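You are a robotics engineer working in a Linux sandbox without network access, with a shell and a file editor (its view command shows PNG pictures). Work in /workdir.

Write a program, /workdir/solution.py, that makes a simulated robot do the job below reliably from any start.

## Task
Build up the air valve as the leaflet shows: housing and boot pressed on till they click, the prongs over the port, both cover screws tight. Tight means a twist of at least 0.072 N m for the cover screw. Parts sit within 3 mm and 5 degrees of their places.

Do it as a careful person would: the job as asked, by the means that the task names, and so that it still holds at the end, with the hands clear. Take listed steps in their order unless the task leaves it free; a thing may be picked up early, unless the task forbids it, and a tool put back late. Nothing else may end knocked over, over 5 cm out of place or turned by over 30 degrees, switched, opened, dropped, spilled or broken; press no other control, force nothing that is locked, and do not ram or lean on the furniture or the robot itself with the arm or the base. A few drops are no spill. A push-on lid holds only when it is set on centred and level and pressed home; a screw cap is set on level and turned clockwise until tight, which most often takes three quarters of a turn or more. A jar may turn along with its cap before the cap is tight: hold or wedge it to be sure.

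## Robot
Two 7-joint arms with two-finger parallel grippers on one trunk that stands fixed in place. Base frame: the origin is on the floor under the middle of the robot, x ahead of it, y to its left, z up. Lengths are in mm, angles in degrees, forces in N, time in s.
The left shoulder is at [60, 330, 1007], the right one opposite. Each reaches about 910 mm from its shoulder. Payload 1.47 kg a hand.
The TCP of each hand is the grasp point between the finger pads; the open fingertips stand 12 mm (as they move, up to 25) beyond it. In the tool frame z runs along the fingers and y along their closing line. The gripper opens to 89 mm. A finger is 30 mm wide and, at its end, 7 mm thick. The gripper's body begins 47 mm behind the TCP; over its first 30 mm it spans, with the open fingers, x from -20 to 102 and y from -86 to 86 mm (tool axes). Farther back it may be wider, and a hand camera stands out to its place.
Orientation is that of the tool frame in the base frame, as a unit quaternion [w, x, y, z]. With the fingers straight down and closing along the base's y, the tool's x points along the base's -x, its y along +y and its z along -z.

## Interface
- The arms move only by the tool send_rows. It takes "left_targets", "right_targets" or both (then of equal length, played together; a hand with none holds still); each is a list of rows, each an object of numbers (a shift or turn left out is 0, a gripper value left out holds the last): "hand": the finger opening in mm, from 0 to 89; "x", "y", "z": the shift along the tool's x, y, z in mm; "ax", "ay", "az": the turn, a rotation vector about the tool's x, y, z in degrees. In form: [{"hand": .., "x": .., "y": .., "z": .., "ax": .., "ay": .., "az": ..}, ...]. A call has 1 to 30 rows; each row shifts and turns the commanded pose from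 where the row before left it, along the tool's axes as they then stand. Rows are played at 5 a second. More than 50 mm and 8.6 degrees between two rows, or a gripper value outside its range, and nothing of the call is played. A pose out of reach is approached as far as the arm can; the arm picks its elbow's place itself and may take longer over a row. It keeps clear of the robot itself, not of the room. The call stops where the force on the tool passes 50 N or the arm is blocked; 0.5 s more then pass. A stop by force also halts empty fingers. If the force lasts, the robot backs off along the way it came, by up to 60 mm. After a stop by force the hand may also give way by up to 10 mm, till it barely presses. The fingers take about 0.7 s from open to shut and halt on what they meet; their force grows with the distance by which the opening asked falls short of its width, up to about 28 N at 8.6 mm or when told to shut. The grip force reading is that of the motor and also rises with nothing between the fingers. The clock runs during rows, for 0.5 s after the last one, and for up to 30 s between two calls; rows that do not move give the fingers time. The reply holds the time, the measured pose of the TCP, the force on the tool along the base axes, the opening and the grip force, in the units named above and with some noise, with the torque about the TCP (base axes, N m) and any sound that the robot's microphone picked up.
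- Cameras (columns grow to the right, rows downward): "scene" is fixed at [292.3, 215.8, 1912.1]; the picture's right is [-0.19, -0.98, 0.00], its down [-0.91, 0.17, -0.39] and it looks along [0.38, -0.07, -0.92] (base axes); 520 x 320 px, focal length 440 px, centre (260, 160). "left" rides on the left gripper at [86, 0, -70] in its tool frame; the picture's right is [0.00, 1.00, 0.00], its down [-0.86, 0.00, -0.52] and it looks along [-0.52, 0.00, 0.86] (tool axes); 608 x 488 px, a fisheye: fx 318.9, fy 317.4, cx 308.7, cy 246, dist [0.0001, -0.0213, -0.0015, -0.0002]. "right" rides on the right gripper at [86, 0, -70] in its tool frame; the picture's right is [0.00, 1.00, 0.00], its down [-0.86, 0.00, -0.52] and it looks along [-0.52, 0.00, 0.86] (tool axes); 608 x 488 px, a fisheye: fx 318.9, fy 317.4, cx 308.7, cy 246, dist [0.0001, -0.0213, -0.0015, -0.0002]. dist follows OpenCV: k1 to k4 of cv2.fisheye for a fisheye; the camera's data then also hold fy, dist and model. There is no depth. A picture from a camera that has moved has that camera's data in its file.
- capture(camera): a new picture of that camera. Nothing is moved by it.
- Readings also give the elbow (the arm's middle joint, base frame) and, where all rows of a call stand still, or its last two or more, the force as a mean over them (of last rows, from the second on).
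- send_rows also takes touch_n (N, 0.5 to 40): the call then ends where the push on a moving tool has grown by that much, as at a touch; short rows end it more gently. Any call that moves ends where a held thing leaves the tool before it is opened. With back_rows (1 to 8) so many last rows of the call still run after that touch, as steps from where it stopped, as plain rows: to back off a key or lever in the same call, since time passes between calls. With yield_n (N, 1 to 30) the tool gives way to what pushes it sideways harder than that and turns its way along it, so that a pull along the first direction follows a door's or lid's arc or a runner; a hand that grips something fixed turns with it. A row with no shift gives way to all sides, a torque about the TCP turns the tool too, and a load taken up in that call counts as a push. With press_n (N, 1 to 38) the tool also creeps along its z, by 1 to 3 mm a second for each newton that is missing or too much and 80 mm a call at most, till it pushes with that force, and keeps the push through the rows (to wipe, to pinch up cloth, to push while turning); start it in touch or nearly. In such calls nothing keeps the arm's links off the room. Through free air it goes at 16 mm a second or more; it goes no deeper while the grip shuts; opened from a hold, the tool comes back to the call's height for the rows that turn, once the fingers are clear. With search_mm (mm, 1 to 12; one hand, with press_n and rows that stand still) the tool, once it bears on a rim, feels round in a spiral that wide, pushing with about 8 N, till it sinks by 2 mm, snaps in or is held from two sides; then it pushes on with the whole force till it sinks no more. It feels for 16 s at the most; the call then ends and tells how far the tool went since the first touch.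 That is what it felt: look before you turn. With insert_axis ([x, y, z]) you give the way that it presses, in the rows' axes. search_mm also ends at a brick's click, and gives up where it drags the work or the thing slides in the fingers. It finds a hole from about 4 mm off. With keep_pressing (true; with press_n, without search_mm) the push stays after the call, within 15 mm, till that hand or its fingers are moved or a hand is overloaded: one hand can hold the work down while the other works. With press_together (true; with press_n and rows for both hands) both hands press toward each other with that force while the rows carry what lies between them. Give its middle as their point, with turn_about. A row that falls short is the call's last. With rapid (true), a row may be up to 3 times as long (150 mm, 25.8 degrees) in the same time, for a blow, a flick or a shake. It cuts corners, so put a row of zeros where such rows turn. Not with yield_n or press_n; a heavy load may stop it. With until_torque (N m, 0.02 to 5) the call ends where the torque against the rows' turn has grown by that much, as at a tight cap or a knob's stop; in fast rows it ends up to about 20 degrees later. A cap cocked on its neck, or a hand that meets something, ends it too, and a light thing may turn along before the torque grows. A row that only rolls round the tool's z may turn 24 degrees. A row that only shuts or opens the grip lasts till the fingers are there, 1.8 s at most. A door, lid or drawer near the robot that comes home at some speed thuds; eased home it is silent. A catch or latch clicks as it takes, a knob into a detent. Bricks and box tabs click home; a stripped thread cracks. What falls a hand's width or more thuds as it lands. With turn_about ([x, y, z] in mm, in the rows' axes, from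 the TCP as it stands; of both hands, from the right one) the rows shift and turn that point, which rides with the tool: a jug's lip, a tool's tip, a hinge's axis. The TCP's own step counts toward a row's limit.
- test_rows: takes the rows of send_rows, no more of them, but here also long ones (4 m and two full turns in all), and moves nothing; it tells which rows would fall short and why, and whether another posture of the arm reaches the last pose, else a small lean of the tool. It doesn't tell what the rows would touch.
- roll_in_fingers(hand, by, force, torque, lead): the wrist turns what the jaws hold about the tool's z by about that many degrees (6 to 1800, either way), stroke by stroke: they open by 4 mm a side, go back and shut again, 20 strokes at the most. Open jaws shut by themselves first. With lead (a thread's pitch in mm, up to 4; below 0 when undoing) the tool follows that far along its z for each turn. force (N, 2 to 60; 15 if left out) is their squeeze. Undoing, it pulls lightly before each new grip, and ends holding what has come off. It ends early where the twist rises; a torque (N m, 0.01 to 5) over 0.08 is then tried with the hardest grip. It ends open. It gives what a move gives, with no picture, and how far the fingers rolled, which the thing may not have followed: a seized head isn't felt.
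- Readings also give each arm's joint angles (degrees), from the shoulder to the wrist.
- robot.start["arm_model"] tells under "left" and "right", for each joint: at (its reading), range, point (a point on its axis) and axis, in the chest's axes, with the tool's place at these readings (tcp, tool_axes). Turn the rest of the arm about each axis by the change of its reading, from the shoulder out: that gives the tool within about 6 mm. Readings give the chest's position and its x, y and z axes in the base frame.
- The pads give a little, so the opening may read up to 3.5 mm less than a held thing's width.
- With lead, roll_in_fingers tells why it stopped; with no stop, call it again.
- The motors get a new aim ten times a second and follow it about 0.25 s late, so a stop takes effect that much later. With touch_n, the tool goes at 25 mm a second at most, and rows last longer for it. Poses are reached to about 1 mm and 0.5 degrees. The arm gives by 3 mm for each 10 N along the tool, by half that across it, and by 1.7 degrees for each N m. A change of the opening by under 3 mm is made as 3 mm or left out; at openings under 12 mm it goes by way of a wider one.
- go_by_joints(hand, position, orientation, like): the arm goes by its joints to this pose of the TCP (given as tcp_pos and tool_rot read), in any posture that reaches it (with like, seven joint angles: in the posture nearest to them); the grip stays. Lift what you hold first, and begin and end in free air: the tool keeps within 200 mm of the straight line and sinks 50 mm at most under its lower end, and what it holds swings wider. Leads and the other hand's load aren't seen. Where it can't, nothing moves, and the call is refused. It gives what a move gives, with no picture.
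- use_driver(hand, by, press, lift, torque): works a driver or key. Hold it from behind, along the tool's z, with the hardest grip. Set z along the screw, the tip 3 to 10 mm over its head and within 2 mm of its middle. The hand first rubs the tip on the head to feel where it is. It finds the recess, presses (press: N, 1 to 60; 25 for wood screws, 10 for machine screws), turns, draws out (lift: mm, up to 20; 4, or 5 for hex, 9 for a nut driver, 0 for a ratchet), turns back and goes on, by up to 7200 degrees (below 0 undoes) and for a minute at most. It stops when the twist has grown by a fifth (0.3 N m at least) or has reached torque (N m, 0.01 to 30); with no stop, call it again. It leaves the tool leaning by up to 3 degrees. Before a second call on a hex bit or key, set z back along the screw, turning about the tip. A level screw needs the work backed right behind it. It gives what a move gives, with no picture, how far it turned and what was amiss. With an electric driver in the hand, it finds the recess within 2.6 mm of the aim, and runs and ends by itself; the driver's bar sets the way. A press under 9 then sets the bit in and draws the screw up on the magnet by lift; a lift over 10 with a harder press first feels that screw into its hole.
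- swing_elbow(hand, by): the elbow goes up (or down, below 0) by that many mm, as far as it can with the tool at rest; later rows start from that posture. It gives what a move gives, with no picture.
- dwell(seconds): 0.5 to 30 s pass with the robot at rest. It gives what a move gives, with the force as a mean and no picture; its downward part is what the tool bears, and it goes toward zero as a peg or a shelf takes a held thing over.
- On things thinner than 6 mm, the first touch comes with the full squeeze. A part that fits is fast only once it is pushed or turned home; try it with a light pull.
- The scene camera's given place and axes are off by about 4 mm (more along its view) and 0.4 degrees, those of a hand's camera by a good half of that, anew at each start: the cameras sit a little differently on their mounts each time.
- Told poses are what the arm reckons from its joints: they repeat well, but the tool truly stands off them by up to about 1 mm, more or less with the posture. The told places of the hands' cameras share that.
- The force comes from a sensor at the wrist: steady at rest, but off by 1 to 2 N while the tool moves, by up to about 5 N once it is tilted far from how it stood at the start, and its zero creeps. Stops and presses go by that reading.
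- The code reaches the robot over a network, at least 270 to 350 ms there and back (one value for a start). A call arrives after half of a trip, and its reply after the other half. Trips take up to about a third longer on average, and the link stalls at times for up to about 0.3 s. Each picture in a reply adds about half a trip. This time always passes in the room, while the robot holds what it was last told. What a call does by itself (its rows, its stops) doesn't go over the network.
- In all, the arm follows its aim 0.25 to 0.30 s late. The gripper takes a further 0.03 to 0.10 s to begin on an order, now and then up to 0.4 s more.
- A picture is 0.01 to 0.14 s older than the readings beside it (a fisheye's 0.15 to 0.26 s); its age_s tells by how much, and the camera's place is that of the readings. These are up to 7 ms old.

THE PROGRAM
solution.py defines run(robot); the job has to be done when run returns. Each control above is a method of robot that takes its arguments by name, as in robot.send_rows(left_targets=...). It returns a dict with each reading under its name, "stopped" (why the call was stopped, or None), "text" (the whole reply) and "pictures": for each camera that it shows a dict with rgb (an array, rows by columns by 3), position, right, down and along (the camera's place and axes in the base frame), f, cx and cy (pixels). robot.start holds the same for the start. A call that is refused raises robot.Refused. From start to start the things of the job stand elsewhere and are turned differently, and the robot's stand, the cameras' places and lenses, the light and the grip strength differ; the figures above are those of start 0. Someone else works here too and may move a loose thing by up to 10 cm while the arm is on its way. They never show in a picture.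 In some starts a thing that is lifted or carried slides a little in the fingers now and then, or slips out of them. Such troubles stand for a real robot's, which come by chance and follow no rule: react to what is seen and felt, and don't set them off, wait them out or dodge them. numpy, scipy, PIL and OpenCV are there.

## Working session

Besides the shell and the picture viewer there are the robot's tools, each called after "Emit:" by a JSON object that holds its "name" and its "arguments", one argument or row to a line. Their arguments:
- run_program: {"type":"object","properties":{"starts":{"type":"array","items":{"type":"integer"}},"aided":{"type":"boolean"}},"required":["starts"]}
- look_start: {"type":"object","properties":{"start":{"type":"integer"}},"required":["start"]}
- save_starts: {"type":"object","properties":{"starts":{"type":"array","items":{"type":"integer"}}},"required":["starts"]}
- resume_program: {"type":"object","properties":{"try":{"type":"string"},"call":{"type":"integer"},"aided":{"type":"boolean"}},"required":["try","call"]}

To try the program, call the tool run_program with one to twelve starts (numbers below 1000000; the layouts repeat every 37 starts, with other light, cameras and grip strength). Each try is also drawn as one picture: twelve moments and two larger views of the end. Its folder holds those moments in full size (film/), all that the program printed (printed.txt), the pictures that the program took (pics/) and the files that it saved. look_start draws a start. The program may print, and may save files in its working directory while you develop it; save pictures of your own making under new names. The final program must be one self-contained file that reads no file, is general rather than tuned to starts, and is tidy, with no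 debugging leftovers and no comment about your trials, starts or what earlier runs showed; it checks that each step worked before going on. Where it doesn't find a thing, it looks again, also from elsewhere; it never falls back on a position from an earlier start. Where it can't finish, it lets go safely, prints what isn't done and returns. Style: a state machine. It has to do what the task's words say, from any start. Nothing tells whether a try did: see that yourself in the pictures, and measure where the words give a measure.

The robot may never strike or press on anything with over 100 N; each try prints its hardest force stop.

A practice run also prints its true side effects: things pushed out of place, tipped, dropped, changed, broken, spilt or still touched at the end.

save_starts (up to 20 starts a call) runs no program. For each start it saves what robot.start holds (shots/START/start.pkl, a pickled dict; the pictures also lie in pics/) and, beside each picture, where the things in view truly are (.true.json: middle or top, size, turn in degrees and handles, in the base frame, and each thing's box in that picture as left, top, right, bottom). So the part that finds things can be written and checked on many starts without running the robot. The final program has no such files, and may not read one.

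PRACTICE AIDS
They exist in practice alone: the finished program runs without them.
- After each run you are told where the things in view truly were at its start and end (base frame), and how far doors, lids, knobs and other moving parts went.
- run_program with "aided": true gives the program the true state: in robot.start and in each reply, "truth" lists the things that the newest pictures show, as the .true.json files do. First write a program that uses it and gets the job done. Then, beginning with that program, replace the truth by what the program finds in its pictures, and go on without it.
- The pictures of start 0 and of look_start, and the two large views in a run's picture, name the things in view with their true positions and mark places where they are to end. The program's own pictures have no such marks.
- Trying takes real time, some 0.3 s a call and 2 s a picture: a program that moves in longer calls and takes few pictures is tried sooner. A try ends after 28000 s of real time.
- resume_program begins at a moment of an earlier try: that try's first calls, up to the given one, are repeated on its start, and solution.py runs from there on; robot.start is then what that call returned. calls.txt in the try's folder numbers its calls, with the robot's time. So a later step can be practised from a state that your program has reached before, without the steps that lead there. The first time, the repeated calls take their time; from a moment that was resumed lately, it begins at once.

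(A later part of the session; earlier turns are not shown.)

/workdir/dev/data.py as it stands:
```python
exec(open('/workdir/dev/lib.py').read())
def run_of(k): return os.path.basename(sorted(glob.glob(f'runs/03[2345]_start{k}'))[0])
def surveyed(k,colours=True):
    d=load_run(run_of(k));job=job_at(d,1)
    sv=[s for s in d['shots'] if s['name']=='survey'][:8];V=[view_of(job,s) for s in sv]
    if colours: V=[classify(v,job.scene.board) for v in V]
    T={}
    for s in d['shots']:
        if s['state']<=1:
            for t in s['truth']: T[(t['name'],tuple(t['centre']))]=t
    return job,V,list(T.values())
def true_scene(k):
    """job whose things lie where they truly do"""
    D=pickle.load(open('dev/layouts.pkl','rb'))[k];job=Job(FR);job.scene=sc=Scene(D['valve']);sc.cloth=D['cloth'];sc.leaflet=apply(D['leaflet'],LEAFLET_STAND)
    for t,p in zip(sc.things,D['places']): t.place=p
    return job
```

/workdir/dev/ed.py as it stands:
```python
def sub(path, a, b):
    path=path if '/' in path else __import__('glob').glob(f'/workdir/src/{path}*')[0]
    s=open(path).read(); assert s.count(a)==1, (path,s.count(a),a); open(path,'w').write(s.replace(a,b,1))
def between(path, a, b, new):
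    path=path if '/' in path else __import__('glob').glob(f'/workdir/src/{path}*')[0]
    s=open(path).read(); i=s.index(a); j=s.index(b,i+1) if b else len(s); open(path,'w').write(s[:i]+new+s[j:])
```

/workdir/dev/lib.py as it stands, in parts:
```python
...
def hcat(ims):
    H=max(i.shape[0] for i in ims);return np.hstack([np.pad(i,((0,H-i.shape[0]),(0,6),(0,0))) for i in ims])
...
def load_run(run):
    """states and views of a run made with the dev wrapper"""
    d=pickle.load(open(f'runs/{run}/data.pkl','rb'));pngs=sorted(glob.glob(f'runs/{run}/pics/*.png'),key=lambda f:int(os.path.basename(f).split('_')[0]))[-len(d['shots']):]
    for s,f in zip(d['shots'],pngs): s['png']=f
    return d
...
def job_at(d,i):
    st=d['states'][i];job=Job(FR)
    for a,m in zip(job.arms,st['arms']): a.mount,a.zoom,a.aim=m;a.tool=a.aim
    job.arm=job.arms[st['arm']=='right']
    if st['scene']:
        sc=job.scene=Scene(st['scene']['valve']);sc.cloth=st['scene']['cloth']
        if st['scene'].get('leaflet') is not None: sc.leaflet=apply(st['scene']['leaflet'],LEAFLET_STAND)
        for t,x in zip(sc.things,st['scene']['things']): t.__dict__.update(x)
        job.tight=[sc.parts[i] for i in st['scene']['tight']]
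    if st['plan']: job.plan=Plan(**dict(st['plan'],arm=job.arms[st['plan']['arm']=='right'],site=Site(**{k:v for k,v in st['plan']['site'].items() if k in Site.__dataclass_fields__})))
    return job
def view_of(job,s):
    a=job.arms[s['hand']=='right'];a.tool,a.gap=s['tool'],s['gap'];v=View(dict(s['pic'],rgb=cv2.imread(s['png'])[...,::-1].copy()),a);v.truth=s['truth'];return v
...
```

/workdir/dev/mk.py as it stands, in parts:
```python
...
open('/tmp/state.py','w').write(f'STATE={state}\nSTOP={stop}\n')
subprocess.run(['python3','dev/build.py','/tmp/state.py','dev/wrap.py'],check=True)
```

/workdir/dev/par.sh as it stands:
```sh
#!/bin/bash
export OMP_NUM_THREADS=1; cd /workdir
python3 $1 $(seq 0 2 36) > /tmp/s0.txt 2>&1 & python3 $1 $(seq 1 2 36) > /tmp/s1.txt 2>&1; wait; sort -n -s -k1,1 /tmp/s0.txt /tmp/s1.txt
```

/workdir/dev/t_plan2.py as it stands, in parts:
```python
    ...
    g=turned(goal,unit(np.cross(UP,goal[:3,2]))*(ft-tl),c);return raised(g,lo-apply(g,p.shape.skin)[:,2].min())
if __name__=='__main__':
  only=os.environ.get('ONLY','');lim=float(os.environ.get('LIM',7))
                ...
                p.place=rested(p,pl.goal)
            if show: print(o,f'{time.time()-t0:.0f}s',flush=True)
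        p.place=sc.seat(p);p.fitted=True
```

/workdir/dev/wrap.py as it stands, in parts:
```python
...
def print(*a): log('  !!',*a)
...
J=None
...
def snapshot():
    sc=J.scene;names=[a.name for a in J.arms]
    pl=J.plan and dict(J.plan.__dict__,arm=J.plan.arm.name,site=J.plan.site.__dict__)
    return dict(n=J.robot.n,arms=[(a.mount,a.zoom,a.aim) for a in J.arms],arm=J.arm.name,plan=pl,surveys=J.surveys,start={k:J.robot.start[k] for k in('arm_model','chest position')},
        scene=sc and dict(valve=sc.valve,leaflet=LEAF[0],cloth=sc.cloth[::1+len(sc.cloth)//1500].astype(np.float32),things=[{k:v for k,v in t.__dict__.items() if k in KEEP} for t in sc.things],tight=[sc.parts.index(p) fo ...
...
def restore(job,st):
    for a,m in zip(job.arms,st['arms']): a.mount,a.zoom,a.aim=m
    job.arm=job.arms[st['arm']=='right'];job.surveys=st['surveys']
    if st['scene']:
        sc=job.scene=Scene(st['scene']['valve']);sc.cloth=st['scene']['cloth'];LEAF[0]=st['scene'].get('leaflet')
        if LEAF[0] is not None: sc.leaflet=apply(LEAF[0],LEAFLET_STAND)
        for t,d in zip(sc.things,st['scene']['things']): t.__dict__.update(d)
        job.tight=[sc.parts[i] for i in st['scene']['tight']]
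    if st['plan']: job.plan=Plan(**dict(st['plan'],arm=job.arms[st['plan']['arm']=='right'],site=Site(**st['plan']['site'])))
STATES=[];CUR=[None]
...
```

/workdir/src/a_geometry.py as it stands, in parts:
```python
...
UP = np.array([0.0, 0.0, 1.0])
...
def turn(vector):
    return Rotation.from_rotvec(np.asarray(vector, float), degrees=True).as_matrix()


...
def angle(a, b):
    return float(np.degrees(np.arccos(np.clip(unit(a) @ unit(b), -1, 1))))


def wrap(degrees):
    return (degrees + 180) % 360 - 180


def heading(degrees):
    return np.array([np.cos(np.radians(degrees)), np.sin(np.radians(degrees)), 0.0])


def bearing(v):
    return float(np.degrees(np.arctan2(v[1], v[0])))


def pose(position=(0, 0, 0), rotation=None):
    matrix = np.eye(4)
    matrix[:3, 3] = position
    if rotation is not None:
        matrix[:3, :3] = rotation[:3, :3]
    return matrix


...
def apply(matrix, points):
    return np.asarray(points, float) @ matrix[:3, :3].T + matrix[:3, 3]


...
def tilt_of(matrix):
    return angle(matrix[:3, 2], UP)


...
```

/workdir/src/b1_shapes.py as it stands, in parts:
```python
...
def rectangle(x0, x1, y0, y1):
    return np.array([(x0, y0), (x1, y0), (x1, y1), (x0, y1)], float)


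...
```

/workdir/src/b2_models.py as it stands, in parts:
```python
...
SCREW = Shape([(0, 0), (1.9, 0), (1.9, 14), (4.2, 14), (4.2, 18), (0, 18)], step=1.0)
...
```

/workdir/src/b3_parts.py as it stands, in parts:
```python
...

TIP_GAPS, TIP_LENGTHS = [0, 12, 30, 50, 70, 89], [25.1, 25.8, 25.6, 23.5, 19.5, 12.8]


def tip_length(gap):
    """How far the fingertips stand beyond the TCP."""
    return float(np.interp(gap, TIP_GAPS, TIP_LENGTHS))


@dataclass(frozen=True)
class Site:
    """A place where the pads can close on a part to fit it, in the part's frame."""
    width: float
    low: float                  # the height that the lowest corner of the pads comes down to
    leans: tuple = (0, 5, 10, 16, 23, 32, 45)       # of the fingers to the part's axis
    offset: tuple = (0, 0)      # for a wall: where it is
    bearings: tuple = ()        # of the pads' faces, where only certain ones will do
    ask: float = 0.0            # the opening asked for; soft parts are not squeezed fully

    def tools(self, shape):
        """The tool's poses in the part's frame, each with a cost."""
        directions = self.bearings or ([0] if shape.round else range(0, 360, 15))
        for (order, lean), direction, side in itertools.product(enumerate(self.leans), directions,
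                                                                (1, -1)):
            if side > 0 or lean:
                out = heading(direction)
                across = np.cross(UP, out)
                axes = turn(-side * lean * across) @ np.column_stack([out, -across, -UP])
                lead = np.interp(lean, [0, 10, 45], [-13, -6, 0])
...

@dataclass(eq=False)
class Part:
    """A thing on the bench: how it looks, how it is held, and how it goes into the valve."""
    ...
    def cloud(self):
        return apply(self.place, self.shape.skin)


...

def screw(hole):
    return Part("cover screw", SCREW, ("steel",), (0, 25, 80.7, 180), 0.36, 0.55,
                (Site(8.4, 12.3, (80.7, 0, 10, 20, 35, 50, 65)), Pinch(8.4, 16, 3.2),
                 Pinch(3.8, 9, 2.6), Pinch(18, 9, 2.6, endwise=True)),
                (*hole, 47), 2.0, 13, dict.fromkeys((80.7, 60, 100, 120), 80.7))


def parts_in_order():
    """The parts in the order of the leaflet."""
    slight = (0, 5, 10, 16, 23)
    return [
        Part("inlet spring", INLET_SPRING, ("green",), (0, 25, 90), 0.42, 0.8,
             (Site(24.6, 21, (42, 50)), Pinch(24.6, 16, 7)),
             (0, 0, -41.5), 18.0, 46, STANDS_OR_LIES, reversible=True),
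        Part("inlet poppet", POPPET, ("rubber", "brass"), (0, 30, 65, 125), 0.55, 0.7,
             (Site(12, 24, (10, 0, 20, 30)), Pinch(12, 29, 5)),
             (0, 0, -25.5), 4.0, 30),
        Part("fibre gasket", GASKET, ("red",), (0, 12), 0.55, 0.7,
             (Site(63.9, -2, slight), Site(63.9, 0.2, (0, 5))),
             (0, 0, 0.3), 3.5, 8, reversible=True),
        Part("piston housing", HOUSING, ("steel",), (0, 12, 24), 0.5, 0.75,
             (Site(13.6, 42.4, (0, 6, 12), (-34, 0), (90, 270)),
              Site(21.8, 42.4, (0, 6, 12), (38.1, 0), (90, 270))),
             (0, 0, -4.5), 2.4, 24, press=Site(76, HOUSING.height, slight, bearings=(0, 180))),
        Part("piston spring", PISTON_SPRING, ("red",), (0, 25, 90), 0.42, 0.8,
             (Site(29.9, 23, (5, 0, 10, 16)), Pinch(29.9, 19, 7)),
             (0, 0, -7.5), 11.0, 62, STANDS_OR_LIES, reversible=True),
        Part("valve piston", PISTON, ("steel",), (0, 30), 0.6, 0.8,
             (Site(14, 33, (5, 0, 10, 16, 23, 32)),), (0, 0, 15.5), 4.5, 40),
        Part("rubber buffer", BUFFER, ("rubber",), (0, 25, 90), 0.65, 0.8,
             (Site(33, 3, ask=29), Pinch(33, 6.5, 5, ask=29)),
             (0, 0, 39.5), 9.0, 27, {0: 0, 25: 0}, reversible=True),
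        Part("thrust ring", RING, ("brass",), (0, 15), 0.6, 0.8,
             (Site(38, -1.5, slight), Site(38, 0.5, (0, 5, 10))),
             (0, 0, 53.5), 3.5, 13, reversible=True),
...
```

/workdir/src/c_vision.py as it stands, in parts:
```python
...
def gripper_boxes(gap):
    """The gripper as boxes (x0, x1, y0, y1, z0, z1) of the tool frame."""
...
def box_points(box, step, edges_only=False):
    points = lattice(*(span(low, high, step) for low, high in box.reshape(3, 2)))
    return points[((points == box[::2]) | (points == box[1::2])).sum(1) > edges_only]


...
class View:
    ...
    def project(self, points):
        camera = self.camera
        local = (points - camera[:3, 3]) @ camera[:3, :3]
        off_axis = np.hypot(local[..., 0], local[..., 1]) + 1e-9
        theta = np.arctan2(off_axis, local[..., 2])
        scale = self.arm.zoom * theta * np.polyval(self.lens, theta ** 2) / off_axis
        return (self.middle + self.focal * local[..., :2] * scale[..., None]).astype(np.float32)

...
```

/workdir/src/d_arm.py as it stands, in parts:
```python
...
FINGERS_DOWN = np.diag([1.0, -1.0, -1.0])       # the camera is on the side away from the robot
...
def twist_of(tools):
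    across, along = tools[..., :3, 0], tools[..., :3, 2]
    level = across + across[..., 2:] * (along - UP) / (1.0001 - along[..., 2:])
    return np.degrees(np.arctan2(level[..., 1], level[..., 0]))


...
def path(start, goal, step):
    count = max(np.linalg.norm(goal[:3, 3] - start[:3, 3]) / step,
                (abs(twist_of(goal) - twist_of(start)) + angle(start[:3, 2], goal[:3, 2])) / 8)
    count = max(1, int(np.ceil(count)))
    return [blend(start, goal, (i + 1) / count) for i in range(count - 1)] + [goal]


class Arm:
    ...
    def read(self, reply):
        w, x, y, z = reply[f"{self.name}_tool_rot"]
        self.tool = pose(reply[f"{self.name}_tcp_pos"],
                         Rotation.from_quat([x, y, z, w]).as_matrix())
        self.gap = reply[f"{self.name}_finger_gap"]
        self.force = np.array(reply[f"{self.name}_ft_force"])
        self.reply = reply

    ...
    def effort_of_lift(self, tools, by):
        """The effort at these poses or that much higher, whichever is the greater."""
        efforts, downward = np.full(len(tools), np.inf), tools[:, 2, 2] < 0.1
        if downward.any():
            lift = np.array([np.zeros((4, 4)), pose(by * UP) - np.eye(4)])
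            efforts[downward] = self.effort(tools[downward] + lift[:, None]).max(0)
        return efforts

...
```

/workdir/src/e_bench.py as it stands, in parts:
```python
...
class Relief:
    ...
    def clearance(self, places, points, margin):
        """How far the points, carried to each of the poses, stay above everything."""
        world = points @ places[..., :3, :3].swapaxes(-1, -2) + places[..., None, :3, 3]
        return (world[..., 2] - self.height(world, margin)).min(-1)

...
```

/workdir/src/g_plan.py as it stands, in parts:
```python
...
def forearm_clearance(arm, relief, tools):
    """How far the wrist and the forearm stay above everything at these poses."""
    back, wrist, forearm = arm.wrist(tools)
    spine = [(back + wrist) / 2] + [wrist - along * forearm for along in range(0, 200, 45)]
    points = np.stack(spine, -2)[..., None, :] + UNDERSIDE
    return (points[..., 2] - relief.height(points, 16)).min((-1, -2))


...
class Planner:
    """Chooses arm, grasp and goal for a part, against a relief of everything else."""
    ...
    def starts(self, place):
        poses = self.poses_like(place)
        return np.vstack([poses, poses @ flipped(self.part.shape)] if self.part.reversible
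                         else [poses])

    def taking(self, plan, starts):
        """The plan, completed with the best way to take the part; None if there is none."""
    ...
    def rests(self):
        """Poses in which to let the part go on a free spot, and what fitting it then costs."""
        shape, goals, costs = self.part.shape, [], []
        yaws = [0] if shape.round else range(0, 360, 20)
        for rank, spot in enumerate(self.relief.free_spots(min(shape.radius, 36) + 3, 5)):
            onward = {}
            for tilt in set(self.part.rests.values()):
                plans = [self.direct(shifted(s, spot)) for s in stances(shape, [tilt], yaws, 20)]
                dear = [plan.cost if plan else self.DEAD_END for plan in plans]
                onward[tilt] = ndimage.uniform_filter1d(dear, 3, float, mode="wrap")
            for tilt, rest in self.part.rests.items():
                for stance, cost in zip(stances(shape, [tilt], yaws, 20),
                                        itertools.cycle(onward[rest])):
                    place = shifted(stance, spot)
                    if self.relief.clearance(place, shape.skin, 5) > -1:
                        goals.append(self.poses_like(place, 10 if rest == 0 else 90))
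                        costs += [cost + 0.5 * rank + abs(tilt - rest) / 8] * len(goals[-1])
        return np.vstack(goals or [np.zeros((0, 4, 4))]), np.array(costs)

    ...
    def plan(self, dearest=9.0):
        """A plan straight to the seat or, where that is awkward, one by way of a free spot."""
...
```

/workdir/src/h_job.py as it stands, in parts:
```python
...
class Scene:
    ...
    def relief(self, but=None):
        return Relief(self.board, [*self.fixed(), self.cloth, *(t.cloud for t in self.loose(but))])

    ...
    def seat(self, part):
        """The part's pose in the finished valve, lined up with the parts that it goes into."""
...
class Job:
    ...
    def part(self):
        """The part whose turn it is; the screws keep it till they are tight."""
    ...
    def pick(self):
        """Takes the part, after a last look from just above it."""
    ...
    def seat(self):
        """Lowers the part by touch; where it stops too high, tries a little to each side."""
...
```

```bash
cd /workdir && python3 - <<'E'
import sys; sys.path.insert(0,'dev')
from ed import *
sub('g_','ndimage.uniform_filter1d(dear, 3, float, mode="wrap")','ndimage.uniform_filter1d(np.array(dear), 3, mode="wrap")')
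sub('dev/wrap.py',"site=J.plan.site.__dict__)","site=J.part.sites.index(J.plan.site))")
sub('dev/wrap.py',"site=Site(**st['plan']['site'])))","site=job.part.sites[st['plan']['site']] if isinstance(st['plan']['site'],int) else job.part.sites[0]))")
sub('dev/lib.py',"site=Site(**{k:v for k,v in st['plan']['site'].items() if k in Site.__dataclass_fields__})))","site=job.part.sites[st['plan']['site']] if isinstance(st['plan']['site'],int) else job.part.sites[0]))")
E
time LIM=8 dev/par.sh dev/t_plan2.py | cut -c1-230
```

```text
0 B695,129 screw t81 b100 [-107  -76] NONE 2s
0 B695,129 screw t81 b30 [ 89 -10] NONE 1s
1 B646,79 spring t91 b178 [145 271] RELAY(l s1 tau90 pt10 tw-2>-30 o10 c32.7 ->t90 [-167  -70]) RELAY(l s1 tau80 pt10 tw-30>66 o10 c10.0 ->t14 [-157  -80]) seat(l s0 tau42 pt42 tw-90>-105 o10 c4.2) 14s
1 B646,79 housing t22 b-1 [115 159] NONE 0s
1 B646,79 screw t81 b-63 [-81 -78] RELAY(r s1 tau50 pt31 tw-63>110 o10 c7.2 ->t81 [-145  -86]) seat(l s0 tau81 pt0 tw-70>-125 o10 c3.6) 9s
2 B695,130 cover t0 b0 [  57 -164] RELAY(l s0 tau23 pt23 tw3>-60 o10 c2.3 ->t0 [  7 240]) seat(l s0 tau0 pt0 tw60>-60 o10 c0.3) 7s
2 B695,130 screw t81 b137 [151 -86] NONE 1s
3 B645,80 screw t81 b-89 [134 -92] NONE 1s
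3 B645,80 screw t81 b-105 [148 -12] RELAY(r s1 tau20 pt61 tw75>-70 o10 c10.9 ->t81 [-151  -87]) seat(l s0 tau81 pt0 tw-70>-125 o10 c3.6) 10s
4 B645,-20 spring t0 b0 [140 172] RELAY(l s0 tau10 pt10 tw-10>-100 o10 c3.0 ->t0 [-154   54]) seat(r s0 tau5 pt5 tw40>50 o10 c2.1) 7s
4 B645,-20 screw t81 b-69 [ 130 -289] RELAY(r s1 tau90 pt9 tw111>70 o10 c5.8 ->t81 [-151   27]) seat(r s0 tau81 pt0 tw70>-70 o10 c3.6) 11s
5 B595,130 screw t81 b-106 [135 -46] seat(l s0 tau81 pt0 tw74>65 o6 c8.5) 0s
5 B595,130 screw t81 b-57 [ 109 -193] NONE 1s
6 B545,-69 screw t81 b4 [-146 -177] RELAY(r s1 tau70 pt11 tw4>70 o10 c5.4 ->t81 [-10 124]) seat(r s0 tau81 pt0 tw70>-70 o10 c3.9) 10s
7 B595,30 spring t88 b-175 [-114  174] RELAY(l s1 tau60 pt32 tw5>80 o10 c6.6 ->t0 [-154  -30]) seat(l s0 tau5 pt5 tw-40>-35 o10 c2.4) 7s
8 B545,-20 screw t81 b70 [ -20 -109] RELAY(r s1 tau130 pt49 tw70>-90 o10 c12.5 ->t81 [-148   27]) seat(r s0 tau81 pt0 tw90>-50 o10 c3.8) 8s
9 B645,-70 spring t0 b0 [-88 393] RELAY(l s0 tau0 pt0 tw-0>-40 o10 c2.4 ->t0 [-154   71]) seat(r s0 tau5 pt5 tw40>5 o10 c2.2) 6s
9 B645,-70 screw t81 b144 [-70 -59] RELAY(r s1 tau20 pt61 tw-36>-70 o10 c12.2 ->t81 [-151   63]) seat(l s0 tau81 pt0 tw-70>70 o10 c3.7) 7s
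9 B645,-70 screw t81 b45 [ 77 -32] NONE 1s
10 B595,31 screw t81 b26 [ 122 -134] RELAY(r s1 tau90 pt9 tw26>110 o10 c5.7 ->t81 [-145  -39]) seat(l s0 tau81 pt0 tw-70>65 o10 c3.6) 8s
11 B595,-70 spring t0 b0 [131 152] RELAY(l s1 tau0 pt0 tw-0>-40 o10 c5.2 ->t0 [-154   72]) seat(r s0 tau42 pt42 tw90>90 o10 c4.0) 6s
13 B595,-20 screw t81 b-74 [146  19] RELAY(l s1 tau110 pt29 tw106>-70 o10 c6.6 ->t81 [-145    9]) seat(l s0 tau81 pt0 tw-70>-135 o10 c3.8) 9s
14 B695,81 screw t81 b-77 [ 113 -215] NONE 1s
14 B695,81 screw t81 b3 [146 -27] NONE 1s
15 B695,130 spring t89 b-178 [-114  101] RELAY(r s1 tau40 pt49 tw2>10 o10 c9.7 ->t14 [-151 -131]) seat(l s0 tau42 pt42 tw-90>-105 o10 c4.3) 7s
15 B695,130 screw t81 b143 [ 158 -242] NONE 1s
15 B695,130 screw t81 b131 [ 154 -204] NONE 1s
16 B645,-69 housing t0 b0 [ 94 195] RELAY(l s1 tau0 pt0 tw97>-10 o10 c2.0 ->t0 [ 11 237]) seat(l s0 tau0 pt0 tw-10>-90 o10 c0.2) 3s
16 B645,-69 spring t90 b179 [-128   98] RELAY(r s1 tau30 pt61 tw4>70 o10 c7.4 ->t0 [-154   72]) seat(r s0 tau5 pt5 tw40>-5 o10 c2.2) 6s
16 B645,-69 screw t81 b86 [-127 -113] RELAY(r s1 tau60 pt21 tw86>110 o10 c6.2 ->t81 [-151   64]) seat(l s0 tau81 pt0 tw-70>70 o10 c3.7) 9s
16 B645,-69 screw t81 b-176 [-131  -38] RELAY(l s1 tau60 pt21 tw4>30 o10 c7.7 ->t81 [-146   76]) seat(r s0 tau81 pt0 tw30>-75 o10 c3.5) 7s
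17 B596,-20 screw t81 b-117 [ 135 -130] RELAY(r s1 tau80 pt1 tw63>70 o10 c5.3 ->t81 [-145   27]) seat(r s0 tau81 pt0 tw70>-65 o10 c3.7) 7s
18 B645,30 screw t81 b-33 [72 29] NONE 1s
18 B645,30 screw t81 b50 [ 125 -197] RELAY(r s1 tau100 pt19 tw50>110 o10 c6.2 ->t81 [-145  -38]) seat(l s0 tau81 pt0 tw-70>-130 o10 c3.7) 6s
19 B545,-70 spring t89 b2 [-152  223] RELAY(r s1 tau40 pt51 tw2>59 o10 c10.0 ->t14 [-152   86]) seat(r s0 tau42 pt42 tw90>75 o10 c3.9) 7s
19 B545,-70 screw t81 b130 [104  38] RELAY(r s2 tau120 pt39 tw130>130 o10 c11.6 ->t81 [ 33 209]) seat(l s0 tau81 pt0 tw-50>55 o10 c3.5) 7s
19 B545,-70 screw t81 b-133 [ 98 -20] NONE 1s
20 B545,30 spring t92 b0 [-150  184] RELAY(r s1 tau30 pt58 tw6>80 o10 c6.7 ->t0 [-154  -30]) seat(r s0 tau0 pt0 tw50>35 o10 c2.3) 7s
20 B545,30 boot t180 b-90 [  11 -408] RELAY(r s2 tau150 pt30 tw20>-90 o10 c10.2 ->t90 [-154  -20]) seat(l s1 tau60 pt30 tw-90>-140 o10 c4.7) 17s
21 B645,-20 spring t92 b6 [-152  349] RELAY(r s1 tau20 pt68 tw6>110 o10 c9.3 ->t0 [-154    0]) seat(l s0 tau42 pt42 tw-90>-125 o10 c4.3) 6s
21 B645,-20 screw t81 b-166 [ 166 -230] RELAY(r s1 tau60 pt21 tw14>110 o10 c7.6 ->t81 [-157   26]) seat(r s0 tau81 pt0 tw110>135 o10 c3.9) 7s
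21 B645,-20 screw t81 b-53 [-136 -136] RELAY(l s1 tau80 pt1 tw-53>-90 o10 c6.2 ->t81 [-154   27]) seat(r s0 tau81 pt0 tw90>-70 o10 c3.7) 9s
22 B645,30 screw t81 b142 [ 146 -297] RELAY(r s1 tau70 pt11 tw-38>110 o10 c6.0 ->t81 [-151  -22]) seat(r s0 tau81 pt0 tw110>140 o10 c4.0) 8s
22 B645,30 screw t81 b-63 [83 -3] NONE 1s
23 B696,81 spring t90 b176 [-116  196] RELAY(r s1 tau40 pt50 tw-4>70 o10 c9.6 ->t14 [-152  -76]) seat(l s0 tau42 pt42 tw-90>-115 o10 c4.3) 6s
23 B696,81 spring t0 b0 [130 146] RELAY(l s0 tau16 pt16 tw-10>-90 o10 c3.3 ->t0 [-154  -79]) seat(l s0 tau5 pt5 tw-30>-10 o10 c2.0) 5s
23 B696,81 screw t81 b22 [ -46 -103] RELAY(l s2 tau110 pt29 tw-158>-90 o10 c10.6 ->t81 [-154  -88]) seat(l s0 tau81 pt0 tw-90>80 o10 c3.8) 7s
23 B696,81 screw t81 b-1 [ 123 -304] RELAY(r s1 tau100 pt19 tw-1>110 o10 c6.0 ->t81 [-151  -87]) seat(l s0 tau81 pt0 tw-70>-130 o10 c3.7) 6s
24 B595,130 screw t81 b163 [155 -92] RELAY(l s1 tau60 pt21 tw-17>50 o10 c6.7 ->t81 [-142 -101]) seat(r s0 tau81 pt0 tw50>-65 o10 c3.7) 9s
25 B695,-19 spring t92 b-86 [ 32 419] RELAY(l s1 tau90 pt2 tw-86>-50 o10 c31.5 ->t90 [-165   31]) RELAY(l s1 tau90 pt0 tw-50>-10 o10 c31.5 ->t90 [-171  111]) RELAY(l s1 tau90 pt0 tw-10>-50 o10 c31.0 ->t90 [-165   31]) RELAY(l s1 t
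25 B695,-19 screw t81 b6 [ 131 -204] RELAY(r s1 tau100 pt19 tw6>110 o10 c6.7 ->t81 [-145    9]) seat(l s0 tau81 pt0 tw-70>80 o10 c3.7) 7s
25 B695,-19 screw t81 b65 [ 140 -289] RELAY(r s2 tau130 pt49 tw65>110 o10 c11.1 ->t81 [-145    9]) seat(l s0 tau81 pt0 tw-70>-145 o10 c3.8) 7s
26 B595,-70 spring t89 b-179 [-124  227] RELAY(l s1 tau60 pt31 tw1>90 o10 c6.6 ->t0 [-154   72]) seat(l s0 tau5 pt5 tw-40>-55 o10 c2.4) 8s
27 B695,-19 spring t0 b0 [ 62 271] RELAY(l s0 tau5 pt5 tw-10>-50 o10 c30.0 ->t0 [-154   18]) RELAY(r s0 tau5 pt5 tw40>40 o10 c30.5 ->t0 [-154  108]) RELAY(r s0 tau5 pt5 tw40>40 o10 c30.0 ->t0 [-154   18]) RELAY(r s0 tau5 pt5 tw40>
27 B695,-19 screw t81 b-31 [ 130 -221] RELAY(r s1 tau110 pt29 tw-31>110 o10 c6.9 ->t81 [-145    9]) seat(l s0 tau81 pt0 tw-70>80 o10 c3.7) 5s
27 B695,-19 screw t81 b83 [82  5] NONE 1s
28 B694,81 screw t81 b-163 [ 160 -163] RELAY(r s1 tau50 pt31 tw17>-30 o10 c7.1 ->t81 [-146  -83]) seat(l s0 tau81 pt0 tw-30>80 o10 c3.6) 6s
29 B644,30 screw t81 b7 [ 127 -190] RELAY(r s2 tau100 pt19 tw7>110 o10 c8.1 ->t81 [-151  -15]) seat(l s0 tau81 pt0 tw-70>70 o10 c3.6) 5s
29 B644,30 screw t81 b39 [-132  -44] RELAY(l s2 tau80 pt1 tw-141>-70 o10 c6.7 ->t81 [-145  -39]) seat(l s0 tau81 pt0 tw-70>-130 o10 c3.7) 6s
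30 B645,-20 spring t90 b-142 [144 388] RELAY(l s1 tau40 pt50 tw38>-79 o10 c10.4 ->t14 [-153   15]) seat(r s0 tau42 pt42 tw90>115 o10 c4.2) 5s
30 B645,-20 screw t81 b114 [ 95 -16] NONE 1s
32 B695,-20 spring t0 b0 [ 10 383] RELAY(l s0 tau5 pt5 tw-0>-50 o10 c3.0 ->t0 [-154   18]) seat(r s0 tau5 pt5 tw40>50 o10 c3.0) 5s
32 B695,-20 screw t81 b108 [ 82 -24] NONE 1s
32 B695,-20 screw t180 b-90 [-117  -67] RELAY(l s2 tau130 pt50 tw0>-70 o10 c14.0 ->t120 [-145   10]) seat(l s0 tau81 pt0 tw-70>-145 o10 c3.8) 7s
33 B545,31 screw t81 b-101 [130  60] RELAY(l s1 tau110 pt29 tw79>-90 o10 c7.3 ->t81 [-148  -39]) seat(l s0 tau81 pt0 tw-90>50 o10 c3.8) 6s
34 B645,-70 screw t81 b-97 [-86 -52] RELAY(r s1 tau60 pt21 tw-97>90 o10 c7.3 ->t81 [-148   64]) seat(l s0 tau81 pt0 tw-90>70 o10 c3.8) 7s
34 B645,-70 screw t81 b-91 [138 -40] NONE 1s
35 B595,31 screw t81 b-20 [124  -3] NONE 1s
35 B595,31 screw t81 b-101 [115  85] NONE 1s
36 B645,130 screw t81 b70 [ 125 -287] RELAY(r s1 tau100 pt19 tw-110>-50 o10 c6.1 ->t81 [-149 -138]) seat(l s0 tau81 pt0 tw-50>75 o10 c3.5) 5s
36 B645,130 screw t81 b-81 [-36 -85] RELAY(r s1 tau50 pt31 tw-81>110 o10 c8.4 ->t81 [-152 -139]) seat(l s0 tau81 pt0 tw-70>-115 o10 c3.6) 6s
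real	5m9.976s
user	9m16.639s
sys	0m14.573s
```

```bash
cd /workdir && python3 - <<'E'
import sys; sys.path.insert(0,'dev')
from ed import *
between('b3','@dataclass(frozen=True)\nclass Pinch','@dataclass(eq=False)\nclass Part','''@dataclass(frozen=True)
class Pinch:
    """A point on a part's axis by which it can be moved to a better place, from any side."""
    width: float
    height: float
    depth: float                # how far the pads reach beyond that point
    ask: float = 0.0
    skew: float = 0.0           # a lying screw may be taken askew: the pads turn it as they close

    def tools(self, shape):
        for skew, lean, across in itertools.product({self.skew, -self.skew}, range(-180, 180, 10),
                                                    (0, 1, -1)):
            axes = turn(skew * turn([0, SCREW_LIES, 0]) @ UP) @ turn([0, lean, 0])
            if not skew or axes[0, 2] < -0.3:
                spot = [across * (16 - self.depth), 0, tip_length(self.width) - self.depth]
                yield pose(self.height * UP - axes @ spot, axes), 0.3 * abs(across)


''')
sub('b3',"TIP_GAPS, TIP_LENGTHS = [0, 12, 30, 50, 70, 89], [25.1, 25.8, 25.6, 23.5, 19.5, 12.8]\n","TIP_GAPS, TIP_LENGTHS = [0, 12, 30, 50, 70, 89], [25.1, 25.8, 25.6, 23.5, 19.5, 12.8]\nSCREW_LIES = 80.7           # its tilt on a level surface\n")
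sub('b3',"axes = turn(skew * turn([0, SCREW_LIES, 0]) @ UP) @ turn([0, lean, 0])","axes = turn(skew * (turn([0, SCREW_LIES, 0]) @ UP)) @ turn([0, lean, 0])")
between('b3','def screw(hole):','def parts_in_order','''def screw(hole):
    askew = [Pinch(width, 10, 2.8, skew=skew) for width, skew in
             ((11.5, 20), (15.5, 40), (18.5, 60), (19, 80), (19, 100), (18.5, 120), (15.5, 140),
              (11.5, 160))]
    return Part("cover screw", SCREW, ("steel",), (0, 25, SCREW_LIES, 180), 0.36, 0.55,
                (Site(8.4, 12.3, (SCREW_LIES, 0, 10, 20, 35, 50, 65)), Pinch(8.4, 16, 3.2),
                 Pinch(3.8, 9, 2.6), *askew),
                (*hole, 47), 2.0, 13, dict.fromkeys((SCREW_LIES, 60, 100, 120), SCREW_LIES))


''')
sub('b3','''(Site(29.9, 23, (5, 0, 10, 16)), Pinch(29.9, 19, 7)),
             (0, 0, -7.5), 11.0, 62''','''(Site(29.9, 23, (5, 0, 10, 16)), Site(29.9, 26, (10, 16)), Pinch(29.9, 19, 7)),
             (0, 0, -7.5), 17.0, 62''')
sub('b3','''              Site(21.8, 42.4, (0, 6, 12), (38.1, 0), (90, 270))),''','''              Site(21.8, 42.4, (0, 6, 12), (38.1, 0), (90, 270)), *walls),''')
sub('b3','''    slight = (0, 5, 10, 16, 23)
''','''    slight = (0, 5, 10, 16, 23)
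    walls = [Site(width, 43.5, (0, 12, 20, 28, 36), tuple(radius * heading(at)[:2]),
                  (at + 90, at + 270))
             for at, radius, width in ((180, 34, 13.6), (221, 34, 13.6), (139, 34, 13.6),
                                       (35, 35.3, 16.2), (-35, 35.3, 16.2))]
''')
E
cat > dev/t_screw.py <<'E'
exec(open('/workdir/dev/t_plan2.py').read().split("if __name__")[0])
for k in map(int,sys.argv[1:]):
    if k not in (0,2,3,5,9,14,15,18,19,22,27,30,32,34,35): continue
    job=true_scene(k);sc=job.scene;B=sc.board[:3,3];res={}
    screws=[p for p in sc.parts if p.shape is SCREW]
    for stage in ('early','late'):
        if stage=='late':
            for p in sc.parts[:9]: p.place=sc.seat(p);p.fitted=True
        for p in screws:
            t0=time.time();P=Planner(p,sc.valve@pose(p.seat),sc.relief(p),job.arms);st=P.starts(p.place)
            T=[t for t in (P.taking(g,st) for g in P.grasps) if t]
            b=min(T,key=lambda t:t.cost) if T else None
            res.setdefault(p,[]).append(f"{stage} {len(T)}"+(f" {b.arm.name[0]} s{p.sites.index(b.site)} pt{angle(b.pick[:3,2],-UP):.0f} tw{twist_of(b.pick):.0f} o{b.opening:.0f} c{b.cost:.1f}" if b else '')+f' {time.time()-t0:.0f}s')
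    for p in screws: print(k,f"B{B[0]:.0f},{B[1]:.0f} b{bearing(p.place[:3,2]):.0f} {(apply(p.place,[0,0,9])[:2]-B[:2]).round().astype(int)}",' | '.join(res[p]),flush=True)
E
time dev/par.sh dev/t_screw.py | cut -c1-200
```

```text
0 B695,129 b100 [-109  -68] early 0 4s | late 0 3s
0 B695,129 b30 [96 -6] early 0 3s | late 0 3s
2 B695,130 b137 [144 -80] early 2 l s8 pt39 tw17 o28 c11.2 2s | late 0 3s
2 B695,130 b140 [-135  145] early 200 l s0 pt0 tw-40 o18 c0.5 4s | late 218 l s0 pt0 tw-40 o18 c0.5 4s
3 B645,80 b-89 [ 135 -101] early 33 r s3 pt31 tw-109 o22 c5.6 3s | late 31 r s3 pt31 tw-109 o22 c4.6 3s
3 B645,80 b-105 [146 -20] early 22 l s4 pt29 tw-65 o26 c5.0 3s | late 12 r s1 pt61 tw75 o18 c4.5 3s
5 B595,130 b-106 [133 -55] early 116 r s1 pt31 tw74 o18 c2.1 3s | late 106 r s1 pt31 tw74 o18 c2.1 4s
5 B595,130 b-57 [ 113 -201] early 4 r s5 pt9 tw3 o28 c5.9 3s | late 4 r s5 pt9 tw3 o28 c5.9 3s
9 B645,-70 b144 [-77 -54] early 96 r s1 pt51 tw-36 o18 c5.0 4s | late 14 r s1 pt71 tw-36 o18 c5.4 3s
9 B645,-70 b45 [ 83 -25] early 0 3s | late 0 3s
14 B695,81 b-77 [ 115 -224] early 4 r s6 pt19 tw4 o29 c8.5 2s | late 4 r s6 pt19 tw4 o29 c8.5 2s
14 B695,81 b3 [155 -26] early 1 l s5 pt49 tw-57 o28 c10.7 2s | late 0 2s
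15 B695,130 b143 [ 151 -236] early 14 r s6 pt38 tw42 o29 c7.5 2s | late 15 r s6 pt38 tw42 o29 c7.5 2s
15 B695,130 b131 [ 148 -198] early 13 r s6 pt39 tw51 o29 c7.6 2s | late 14 r s6 pt39 tw51 o29 c7.6 2s
18 B645,30 b-33 [79 24] early 0 3s | late 0 3s
18 B645,30 b50 [ 131 -190] early 64 r s1 pt19 tw50 o18 c1.6 3s | late 69 r s1 pt19 tw50 o18 c1.6 3s
19 B545,-70 b130 [98 45] early 145 r s1 pt29 tw-50 o18 c2.9 3s | late 50 r s2 pt39 tw130 o14 c5.3 3s
19 B545,-70 b-133 [ 92 -26] early 67 r s2 pt1 tw47 o14 c5.3 3s | late 21 r s6 pt41 tw-53 o29 c7.2 3s
22 B645,30 b142 [ 139 -292] early 94 r s1 pt11 tw-38 o18 c1.5 3s | late 97 r s1 pt11 tw-38 o18 c1.5 3s
22 B645,30 b-63 [ 87 -11] early 0 3s | late 0 3s
27 B695,-19 b-31 [ 138 -226] early 24 r s1 pt29 tw-31 o18 c1.9 2s | late 30 r s1 pt29 tw-31 o18 c1.9 2s
27 B695,-19 b83 [83 14] early 0 3s | late 0 3s
30 B645,-20 b114 [91 -8] early 0 3s | late 0 3s
30 B645,-20 b128 [ 146 -366] early 99 r s0 pt0 tw-52 o18 c1.3 2s | late 102 r s0 pt0 tw-52 o18 c1.3 2s
32 B695,-20 b108 [ 79 -16] early 0 2s | late 0 2s
32 B695,-20 b-90 [-117  -67] early 44 l s2 pt0 tw-20 o14 c2.8 2s | late 40 l s2 pt0 tw-20 o14 c2.8 2s
34 B645,-70 b-97 [-87 -61] early 117 l s0 pt0 tw-97 o18 c1.2 3s | late 55 r s1 pt21 tw-97 o18 c3.2 3s
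34 B645,-70 b-91 [138 -49] early 9 r s3 pt21 tw-111 o22 c7.3 2s | late 13 r s3 pt31 tw-111 o22 c5.4 2s
35 B595,31 b-20 [132  -6] early 71 l s1 pt19 tw-20 o18 c2.6 3s | late 61 l s3 pt9 tw-40 o22 c4.4 2s
35 B595,31 b-101 [114  76] early 6 l s7 pt9 tw0 o29 c8.9 3s | late 5 l s7 pt9 tw0 o29 c8.9 2s
real	1m26.450s
user	2m40.545s
sys	0m4.218s
```

```bash
cd /workdir && cat > dev/t_pen.py <<'E'
exec(open('/workdir/dev/data.py').read())
NAMESB=['pad','back','tiplink','link']*2+['body','hand','wrist','cable','cam']
def boxes(gap): return np.array([*gripper_boxes(gap),*BACK_OF_HAND],float)
for k in map(int,sys.argv[1:]):
    if k not in (0,2,9,14,18,22,27,30,32): continue
    job=true_scene(k);sc=job.scene;B=sc.board[:3,3]
    for p in sc.parts[:9]: p.place=sc.seat(p);p.fitted=True
    for p in [p for p in sc.parts if p.shape is SCREW]:
        c=apply(p.place,[0,0,11])
        if not (abs(c[1]-B[1])<90 and abs(c[0]-B[0])>70) or tilt_of(p.place)>170: continue
        R=sc.relief(p);floor=p.cloud[:,2].min();tools=[];par=[]
        for yaw in range(0,360,6):
            skew=abs(np.sin(np.radians(yaw-bearing(p.place[:3,2]))))
            for lean in range(-78,79,4):
                for roll in (0,-9,9):
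                    ax=turn(yaw*UP)@turn([roll,0,0])@turn([0,lean,0])@FINGERS_DOWN
                    for ac in ((1,-1) if abs(lean)<4 else (1 if ax[2,0]<0 else -1,)):
                        t=pose(c-ax@[ac*13.2,0,25.8-2.8],ax);tools.append(t);par.append((yaw,lean,roll,8.4+10.5*skew+5))
        tools=np.array(tools);par=np.array(par)
        out=[]
        for arm in job.arms:
            ok=np.flatnonzero(np.isfinite(arm.effort_of_lift(tools,6)))
            if not len(ok): continue
            M=np.zeros((len(ok),13))
            for g in (14,17,20,24):
                sel=np.flatnonzero(np.abs(par[ok,3]-g)<=2.01)
                for j,b in enumerate(boxes(g)):
                    pts=box_points(b,8 if j%4>1 or j>7 else 4,edges_only=j<8 and j%4<2);m=np.full(len(sel),-20.);left=np.arange(len(sel))
                    for mg in (-12,-8,-5,-3,-1,1,3,6):
                        good=R.clearance(tools[ok[sel[left]]],pts,mg)>(-2.5 if j%4==0 and j<8 else min(mg,3));left=left[good];m[left]=mg
                        if not len(left): break
                    M[sel,j]=m
            fa=forearm_clearance(arm,R,tools[ok])>4
            sc_=M.min(1)+.02*M.sum(1)-100*~fa
            for i in np.argsort(-sc_)[:2]:
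                t=tools[ok[i]];out.append((sc_[i],f"   {arm.name[0]} dir{bearing(t[:3,2]):.0f} lean{angle(t[:3,2],-UP):.0f} roll{par[ok[i],2]:.0f} camdir{bearing(t[:3,0]):.0f} up{t[2,0]:.1f} "+' '.join(f'{n}{m:.0f}' for n,m in zip(NAMESB,M[i]) if m<6)))
        foot=sc.leaflet[sc.leaflet[:,2]<745];f=foot[np.abs(foot[:,1]-c[1]).argmin()]
        print(k,f"B{B[0]:.0f},{B[1]:.0f} b{bearing(p.place[:3,2]):.0f} {(c[:2]-B[:2]).round().astype(int)} leaf {f[0]-B[0]:.0f}",*[o[1] for o in sorted(out,reverse=True)[:3]],sep='\n%d '%k,flush=True)
E
time dev/par.sh dev/t_pen.py | cut -c1-200; ls runs/036*/pics v | tail -30
```

```text
0
0 B695,129 b100 [-109  -66] leaf 217
0    r dir103 lean9 roll9 camdir0 up-0.0 pad-1 pad-1 cam3
0    l dir103 lean9 roll9 camdir0 up-0.0 pad-1 pad-1 cam3
0    r dir124 lean11 roll9 camdir1 up-0.1 pad-1 back3 pad-1 cam-1
0
0 B695,129 b30 [98 -5] leaf 208
0    l dir-83 lean62 roll-9 camdir-62 up0.9 link-12 body-1
0    l dir-84 lean54 roll0 camdir-84 up0.8 link-12 body-1 hand3
0    r dir63 lean70 roll9 camdir37 up0.9 tiplink-1 link-20 body-20 hand1 cable-8
2
2 B695,130 b137 [143 -79] leaf 200
2    l dir24 lean62 roll0 camdir24 up0.9 link-1 body-1 hand3 cable-1
2    l dir24 lean66 roll0 camdir24 up0.9 link-3 body-3 hand1 cable-8
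2    r dir48 lean70 roll0 camdir48 up0.9 tiplink-1 wrist1 cable-20
9
9 B645,-70 b144 [-79 -52] leaf 141
9    r dir-6 lean54 roll0 camdir-6 up0.8 
9    r dir-36 lean66 roll0 camdir-36 up0.9 
9    l dir-6 lean70 roll0 camdir-6 up0.9 
9
9 B645,-70 b45 [ 85 -24] leaf 141
9    r dir96 lean58 roll0 camdir96 up0.8 pad3 back3
9    r dir96 lean54 roll0 camdir96 up0.8 pad3 back3 link3
9    l dir-90 lean66 roll0 camdir-90 up0.9 pad3 back-1 tiplink-5 link-20 body-12 hand1
14
14 B695,81 b3 [157 -26] leaf 199
14    l dir-60 lean58 roll0 camdir-60 up0.8 
14    l dir-60 lean62 roll0 camdir-60 up0.9 hand3 cable-1
18
18 B645,30 b-33 [81 23] leaf 199
18    l dir-102 lean54 roll0 camdir-102 up0.8 pad3 back-1
18    l dir-96 lean62 roll0 camdir-96 up0.9 pad1 back-1 tiplink-1
18    r dir42 lean13 roll9 camdir-2 up0.2 link3 body-5 hand-20 wrist-1 cable-20
22
22 B645,30 b-63 [ 88 -13] leaf 167
22    r dir96 lean62 roll0 camdir96 up0.9 back3 tiplink1 link-1
22    r dir96 lean58 roll0 camdir96 up0.8 back1 tiplink1 link-3 body3
22    l dir-96 lean55 roll-9 camdir-78 up0.8 back1 link-8 pad-3 body1
27
27 B695,-19 b83 [84 16] leaf 179
27    l dir-82 lean66 roll-9 camdir-59 up0.9 pad3 back1 tiplink1 link-8 body3 cable1
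27    l dir-84 lean62 roll0 camdir-84 up0.9 pad3 back-1 tiplink-1 link-8 body1
27    r dir83 lean62 roll9 camdir62 up0.9 pad3 back1 tiplink-3 link-20 body-20 hand-3
30
30 B645,-20 b114 [90 -6] leaf 161
30    r dir94 lean66 roll9 camdir71 up0.9 link-3 cable1
30    r dir96 lean66 roll0 camdir96 up0.9 back3 tiplink3 link-3
30    l dir-94 lean66 roll-9 camdir-71 up0.9 link-5 body1 cable1
32
32 B695,-20 b108 [ 78 -14] leaf 178
32    r dir84 lean70 roll0 camdir84 up0.9 pad-3 back-3 tiplink-5 link-8 body3 cable-5
32    r dir86 lean66 roll-9 camdir109 up0.9 pad-3 back-3 tiplink-8 link-8 body1 cable1 cam-1
32    l dir-84 lean58 roll-9 camdir-64 up0.8 pad-1 back1 tiplink-8 link-20 body-20 hand-3
runs/036_start6/pics:
000_left.json
000_left.png
000_right.json
000_right.png
000_scene.json
000_scene.png
010_left.json
010_left.png
015_left.json
015_left.png
019_left.json
019_left.png
025_left.json
025_left.png

v:
a.png
b.png
real	0m32.341s
user	0m39.453s
sys	0m13.759s
```

```bash
cd /workdir && ls -t dev/*.py | head -8; ls runs/036_start6; cat solution.py | tail -40
```

```text
dev/t_pen.py
dev/t_screw.py
dev/lib.py
dev/wrap.py
dev/t_plan2.py
dev/t_survey.py
dev/data.py
dev/t_hand.py
calls.txt
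data.pkl
film
film.png
pics
printed.txt
solution.py
    if pl: log(f"   {'seat' if pl.final else 'RELAY'}({pl.arm.name[0]} s{P.part.sites.index(pl.site)} tau{angle(pl.hold[:3,2],-UP):.0f} pt{angle(pl.pick[:3,2],-UP):.0f} tw{twist_of(pl.pick):.0f}>{twist_of(pl.target):.0f} o{pl.opening-pl.site.width:.0f} c{pl.cost:.1f})"+('' if pl.final else f" ->t{tilt_of(pl.goal):.0f} {pl.goal[:2,3]-J.scene.board[:2,3]}"))
@after(Finder,'examine')
def _(s,F,*a,**k):
    if CUR[0]!='survey': log(f'   examine {F.part.name} f{s.fill:.2f} s{s.sharpness:.2f} u{s.unsupported:.1f} t{tilt_of(s.place):.0f}')
@after(Finder,'refine')
def _(s,F,place,*a,**k):
    if CUR[0]=='pick': log(f'   refine {len(F.views)} f{s.fill:.2f} s{s.sharpness:.2f} d',(s.place-place)[:3,3])
@after(globals(),'pose_in_hand')
def _(h,shape,hold,view,*a,**k): log('   in hand gap',view.gap,'d',apply(h,shape.centre)-apply(hold,shape.centre),turn_of(h@inverse(hold)),vs_truth(J.part,view.tool@h))
@after(globals(),'find_leaflet')
def _(r,*a): LEAF[0]=r
@after(globals(),'calibrate')
def _(r,shape,place,views): log('   calibrate d',(r[0]-place)[:3,3],round(borne_out(r[1]),2))
@after(globals(),'fit')
def _(r,shape,guess,*a,**k):
    if CUR[0]=='verify': log(f'   fit d',(r[0]-guess)[:3,3],'tilt',round(tilt_of(r[0]),1),'q',round(borne_out(r[1]),2),len(r[1]))
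def run(robot):
    global J
    st=STATE and pickle.loads(base64.b64decode(STATE))
    if st: robot.start=dict(st['start'],**robot.start)
    J=Job(Spy(robot,st['n'] if st else 0))
    if st:
        restore(J,st);first=State[st['state'].upper()];_o=J.orient
        def once():
            del J.orient;return first
        J.orient=once
    try: J.run()
    except Exception: log(traceback.format_exc());raise
    finally: pickle.dump(dict(states=STATES,shots=J.robot.shots),open('data.pkl','wb'));log('END t',J.robot.t,'calls',J.robot.n)
def run(robot):
    global J
    J=Job(Spy(robot));L,R=J.arms;STATES.append(snapshot())
    for a in (L,R):
        if not a.park(): a.park()
    L.move(pose([450,200,1040],tool_rotation(turn([-85,0,0])@-UP,-90)),gap=89)
    out=[]
    for tw,gap in ((0,14),(90,14),(90,50),(-90,14)):
        R.move(pose([450,-90,950],tool_rotation(-UP,tw)),gap=gap);R.grip(gap)
        L.look();out.append((R.tool,R.gap))
    pickle.dump(dict(states=STATES,shots=J.robot.shots,out=out),open('data.pkl','wb'))
```

```bash
cd /workdir && cat > /tmp/g.py <<'E'
exec(open('/workdir/dev/lib.py').read())
d=load_run('036_start6');job=job_at(d,0);ims=[]
for i in (1,0):
    s=d['shots'][i];v=view_of(job,s);tool,gap=d['out'][i]
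    n=700;half=100
    g=(np.arange(n)-n/2+.5)*2*half/n
    P=np.zeros((n,n,3));P[...,1 if i else 0]=g[None];P[...,2]=g[:,None]-65
    im=cv2.remap(v.rgb,v.project(apply(tool,P)),None,cv2.INTER_CUBIC)[...,::-1];im=(255*(im/255.)**.6).astype(np.uint8).copy()
    f=lambda a,z:(int((a+half)*n/2/half),int((z+65+half)*n/2/half))
    for b in [*gripper_boxes(gap),*BACK_OF_HAND]:
        a0,a1=(b[2],b[3]) if i else (b[0],b[1]);cv2.rectangle(im,f(a0,b[4]),f(a1,b[5]),(0,255,0),1)
    ims.append(im)
cv2.imwrite('v/a.png',hcat(ims))
E
python3 /tmp/g.py
```

```text
(no output)
```

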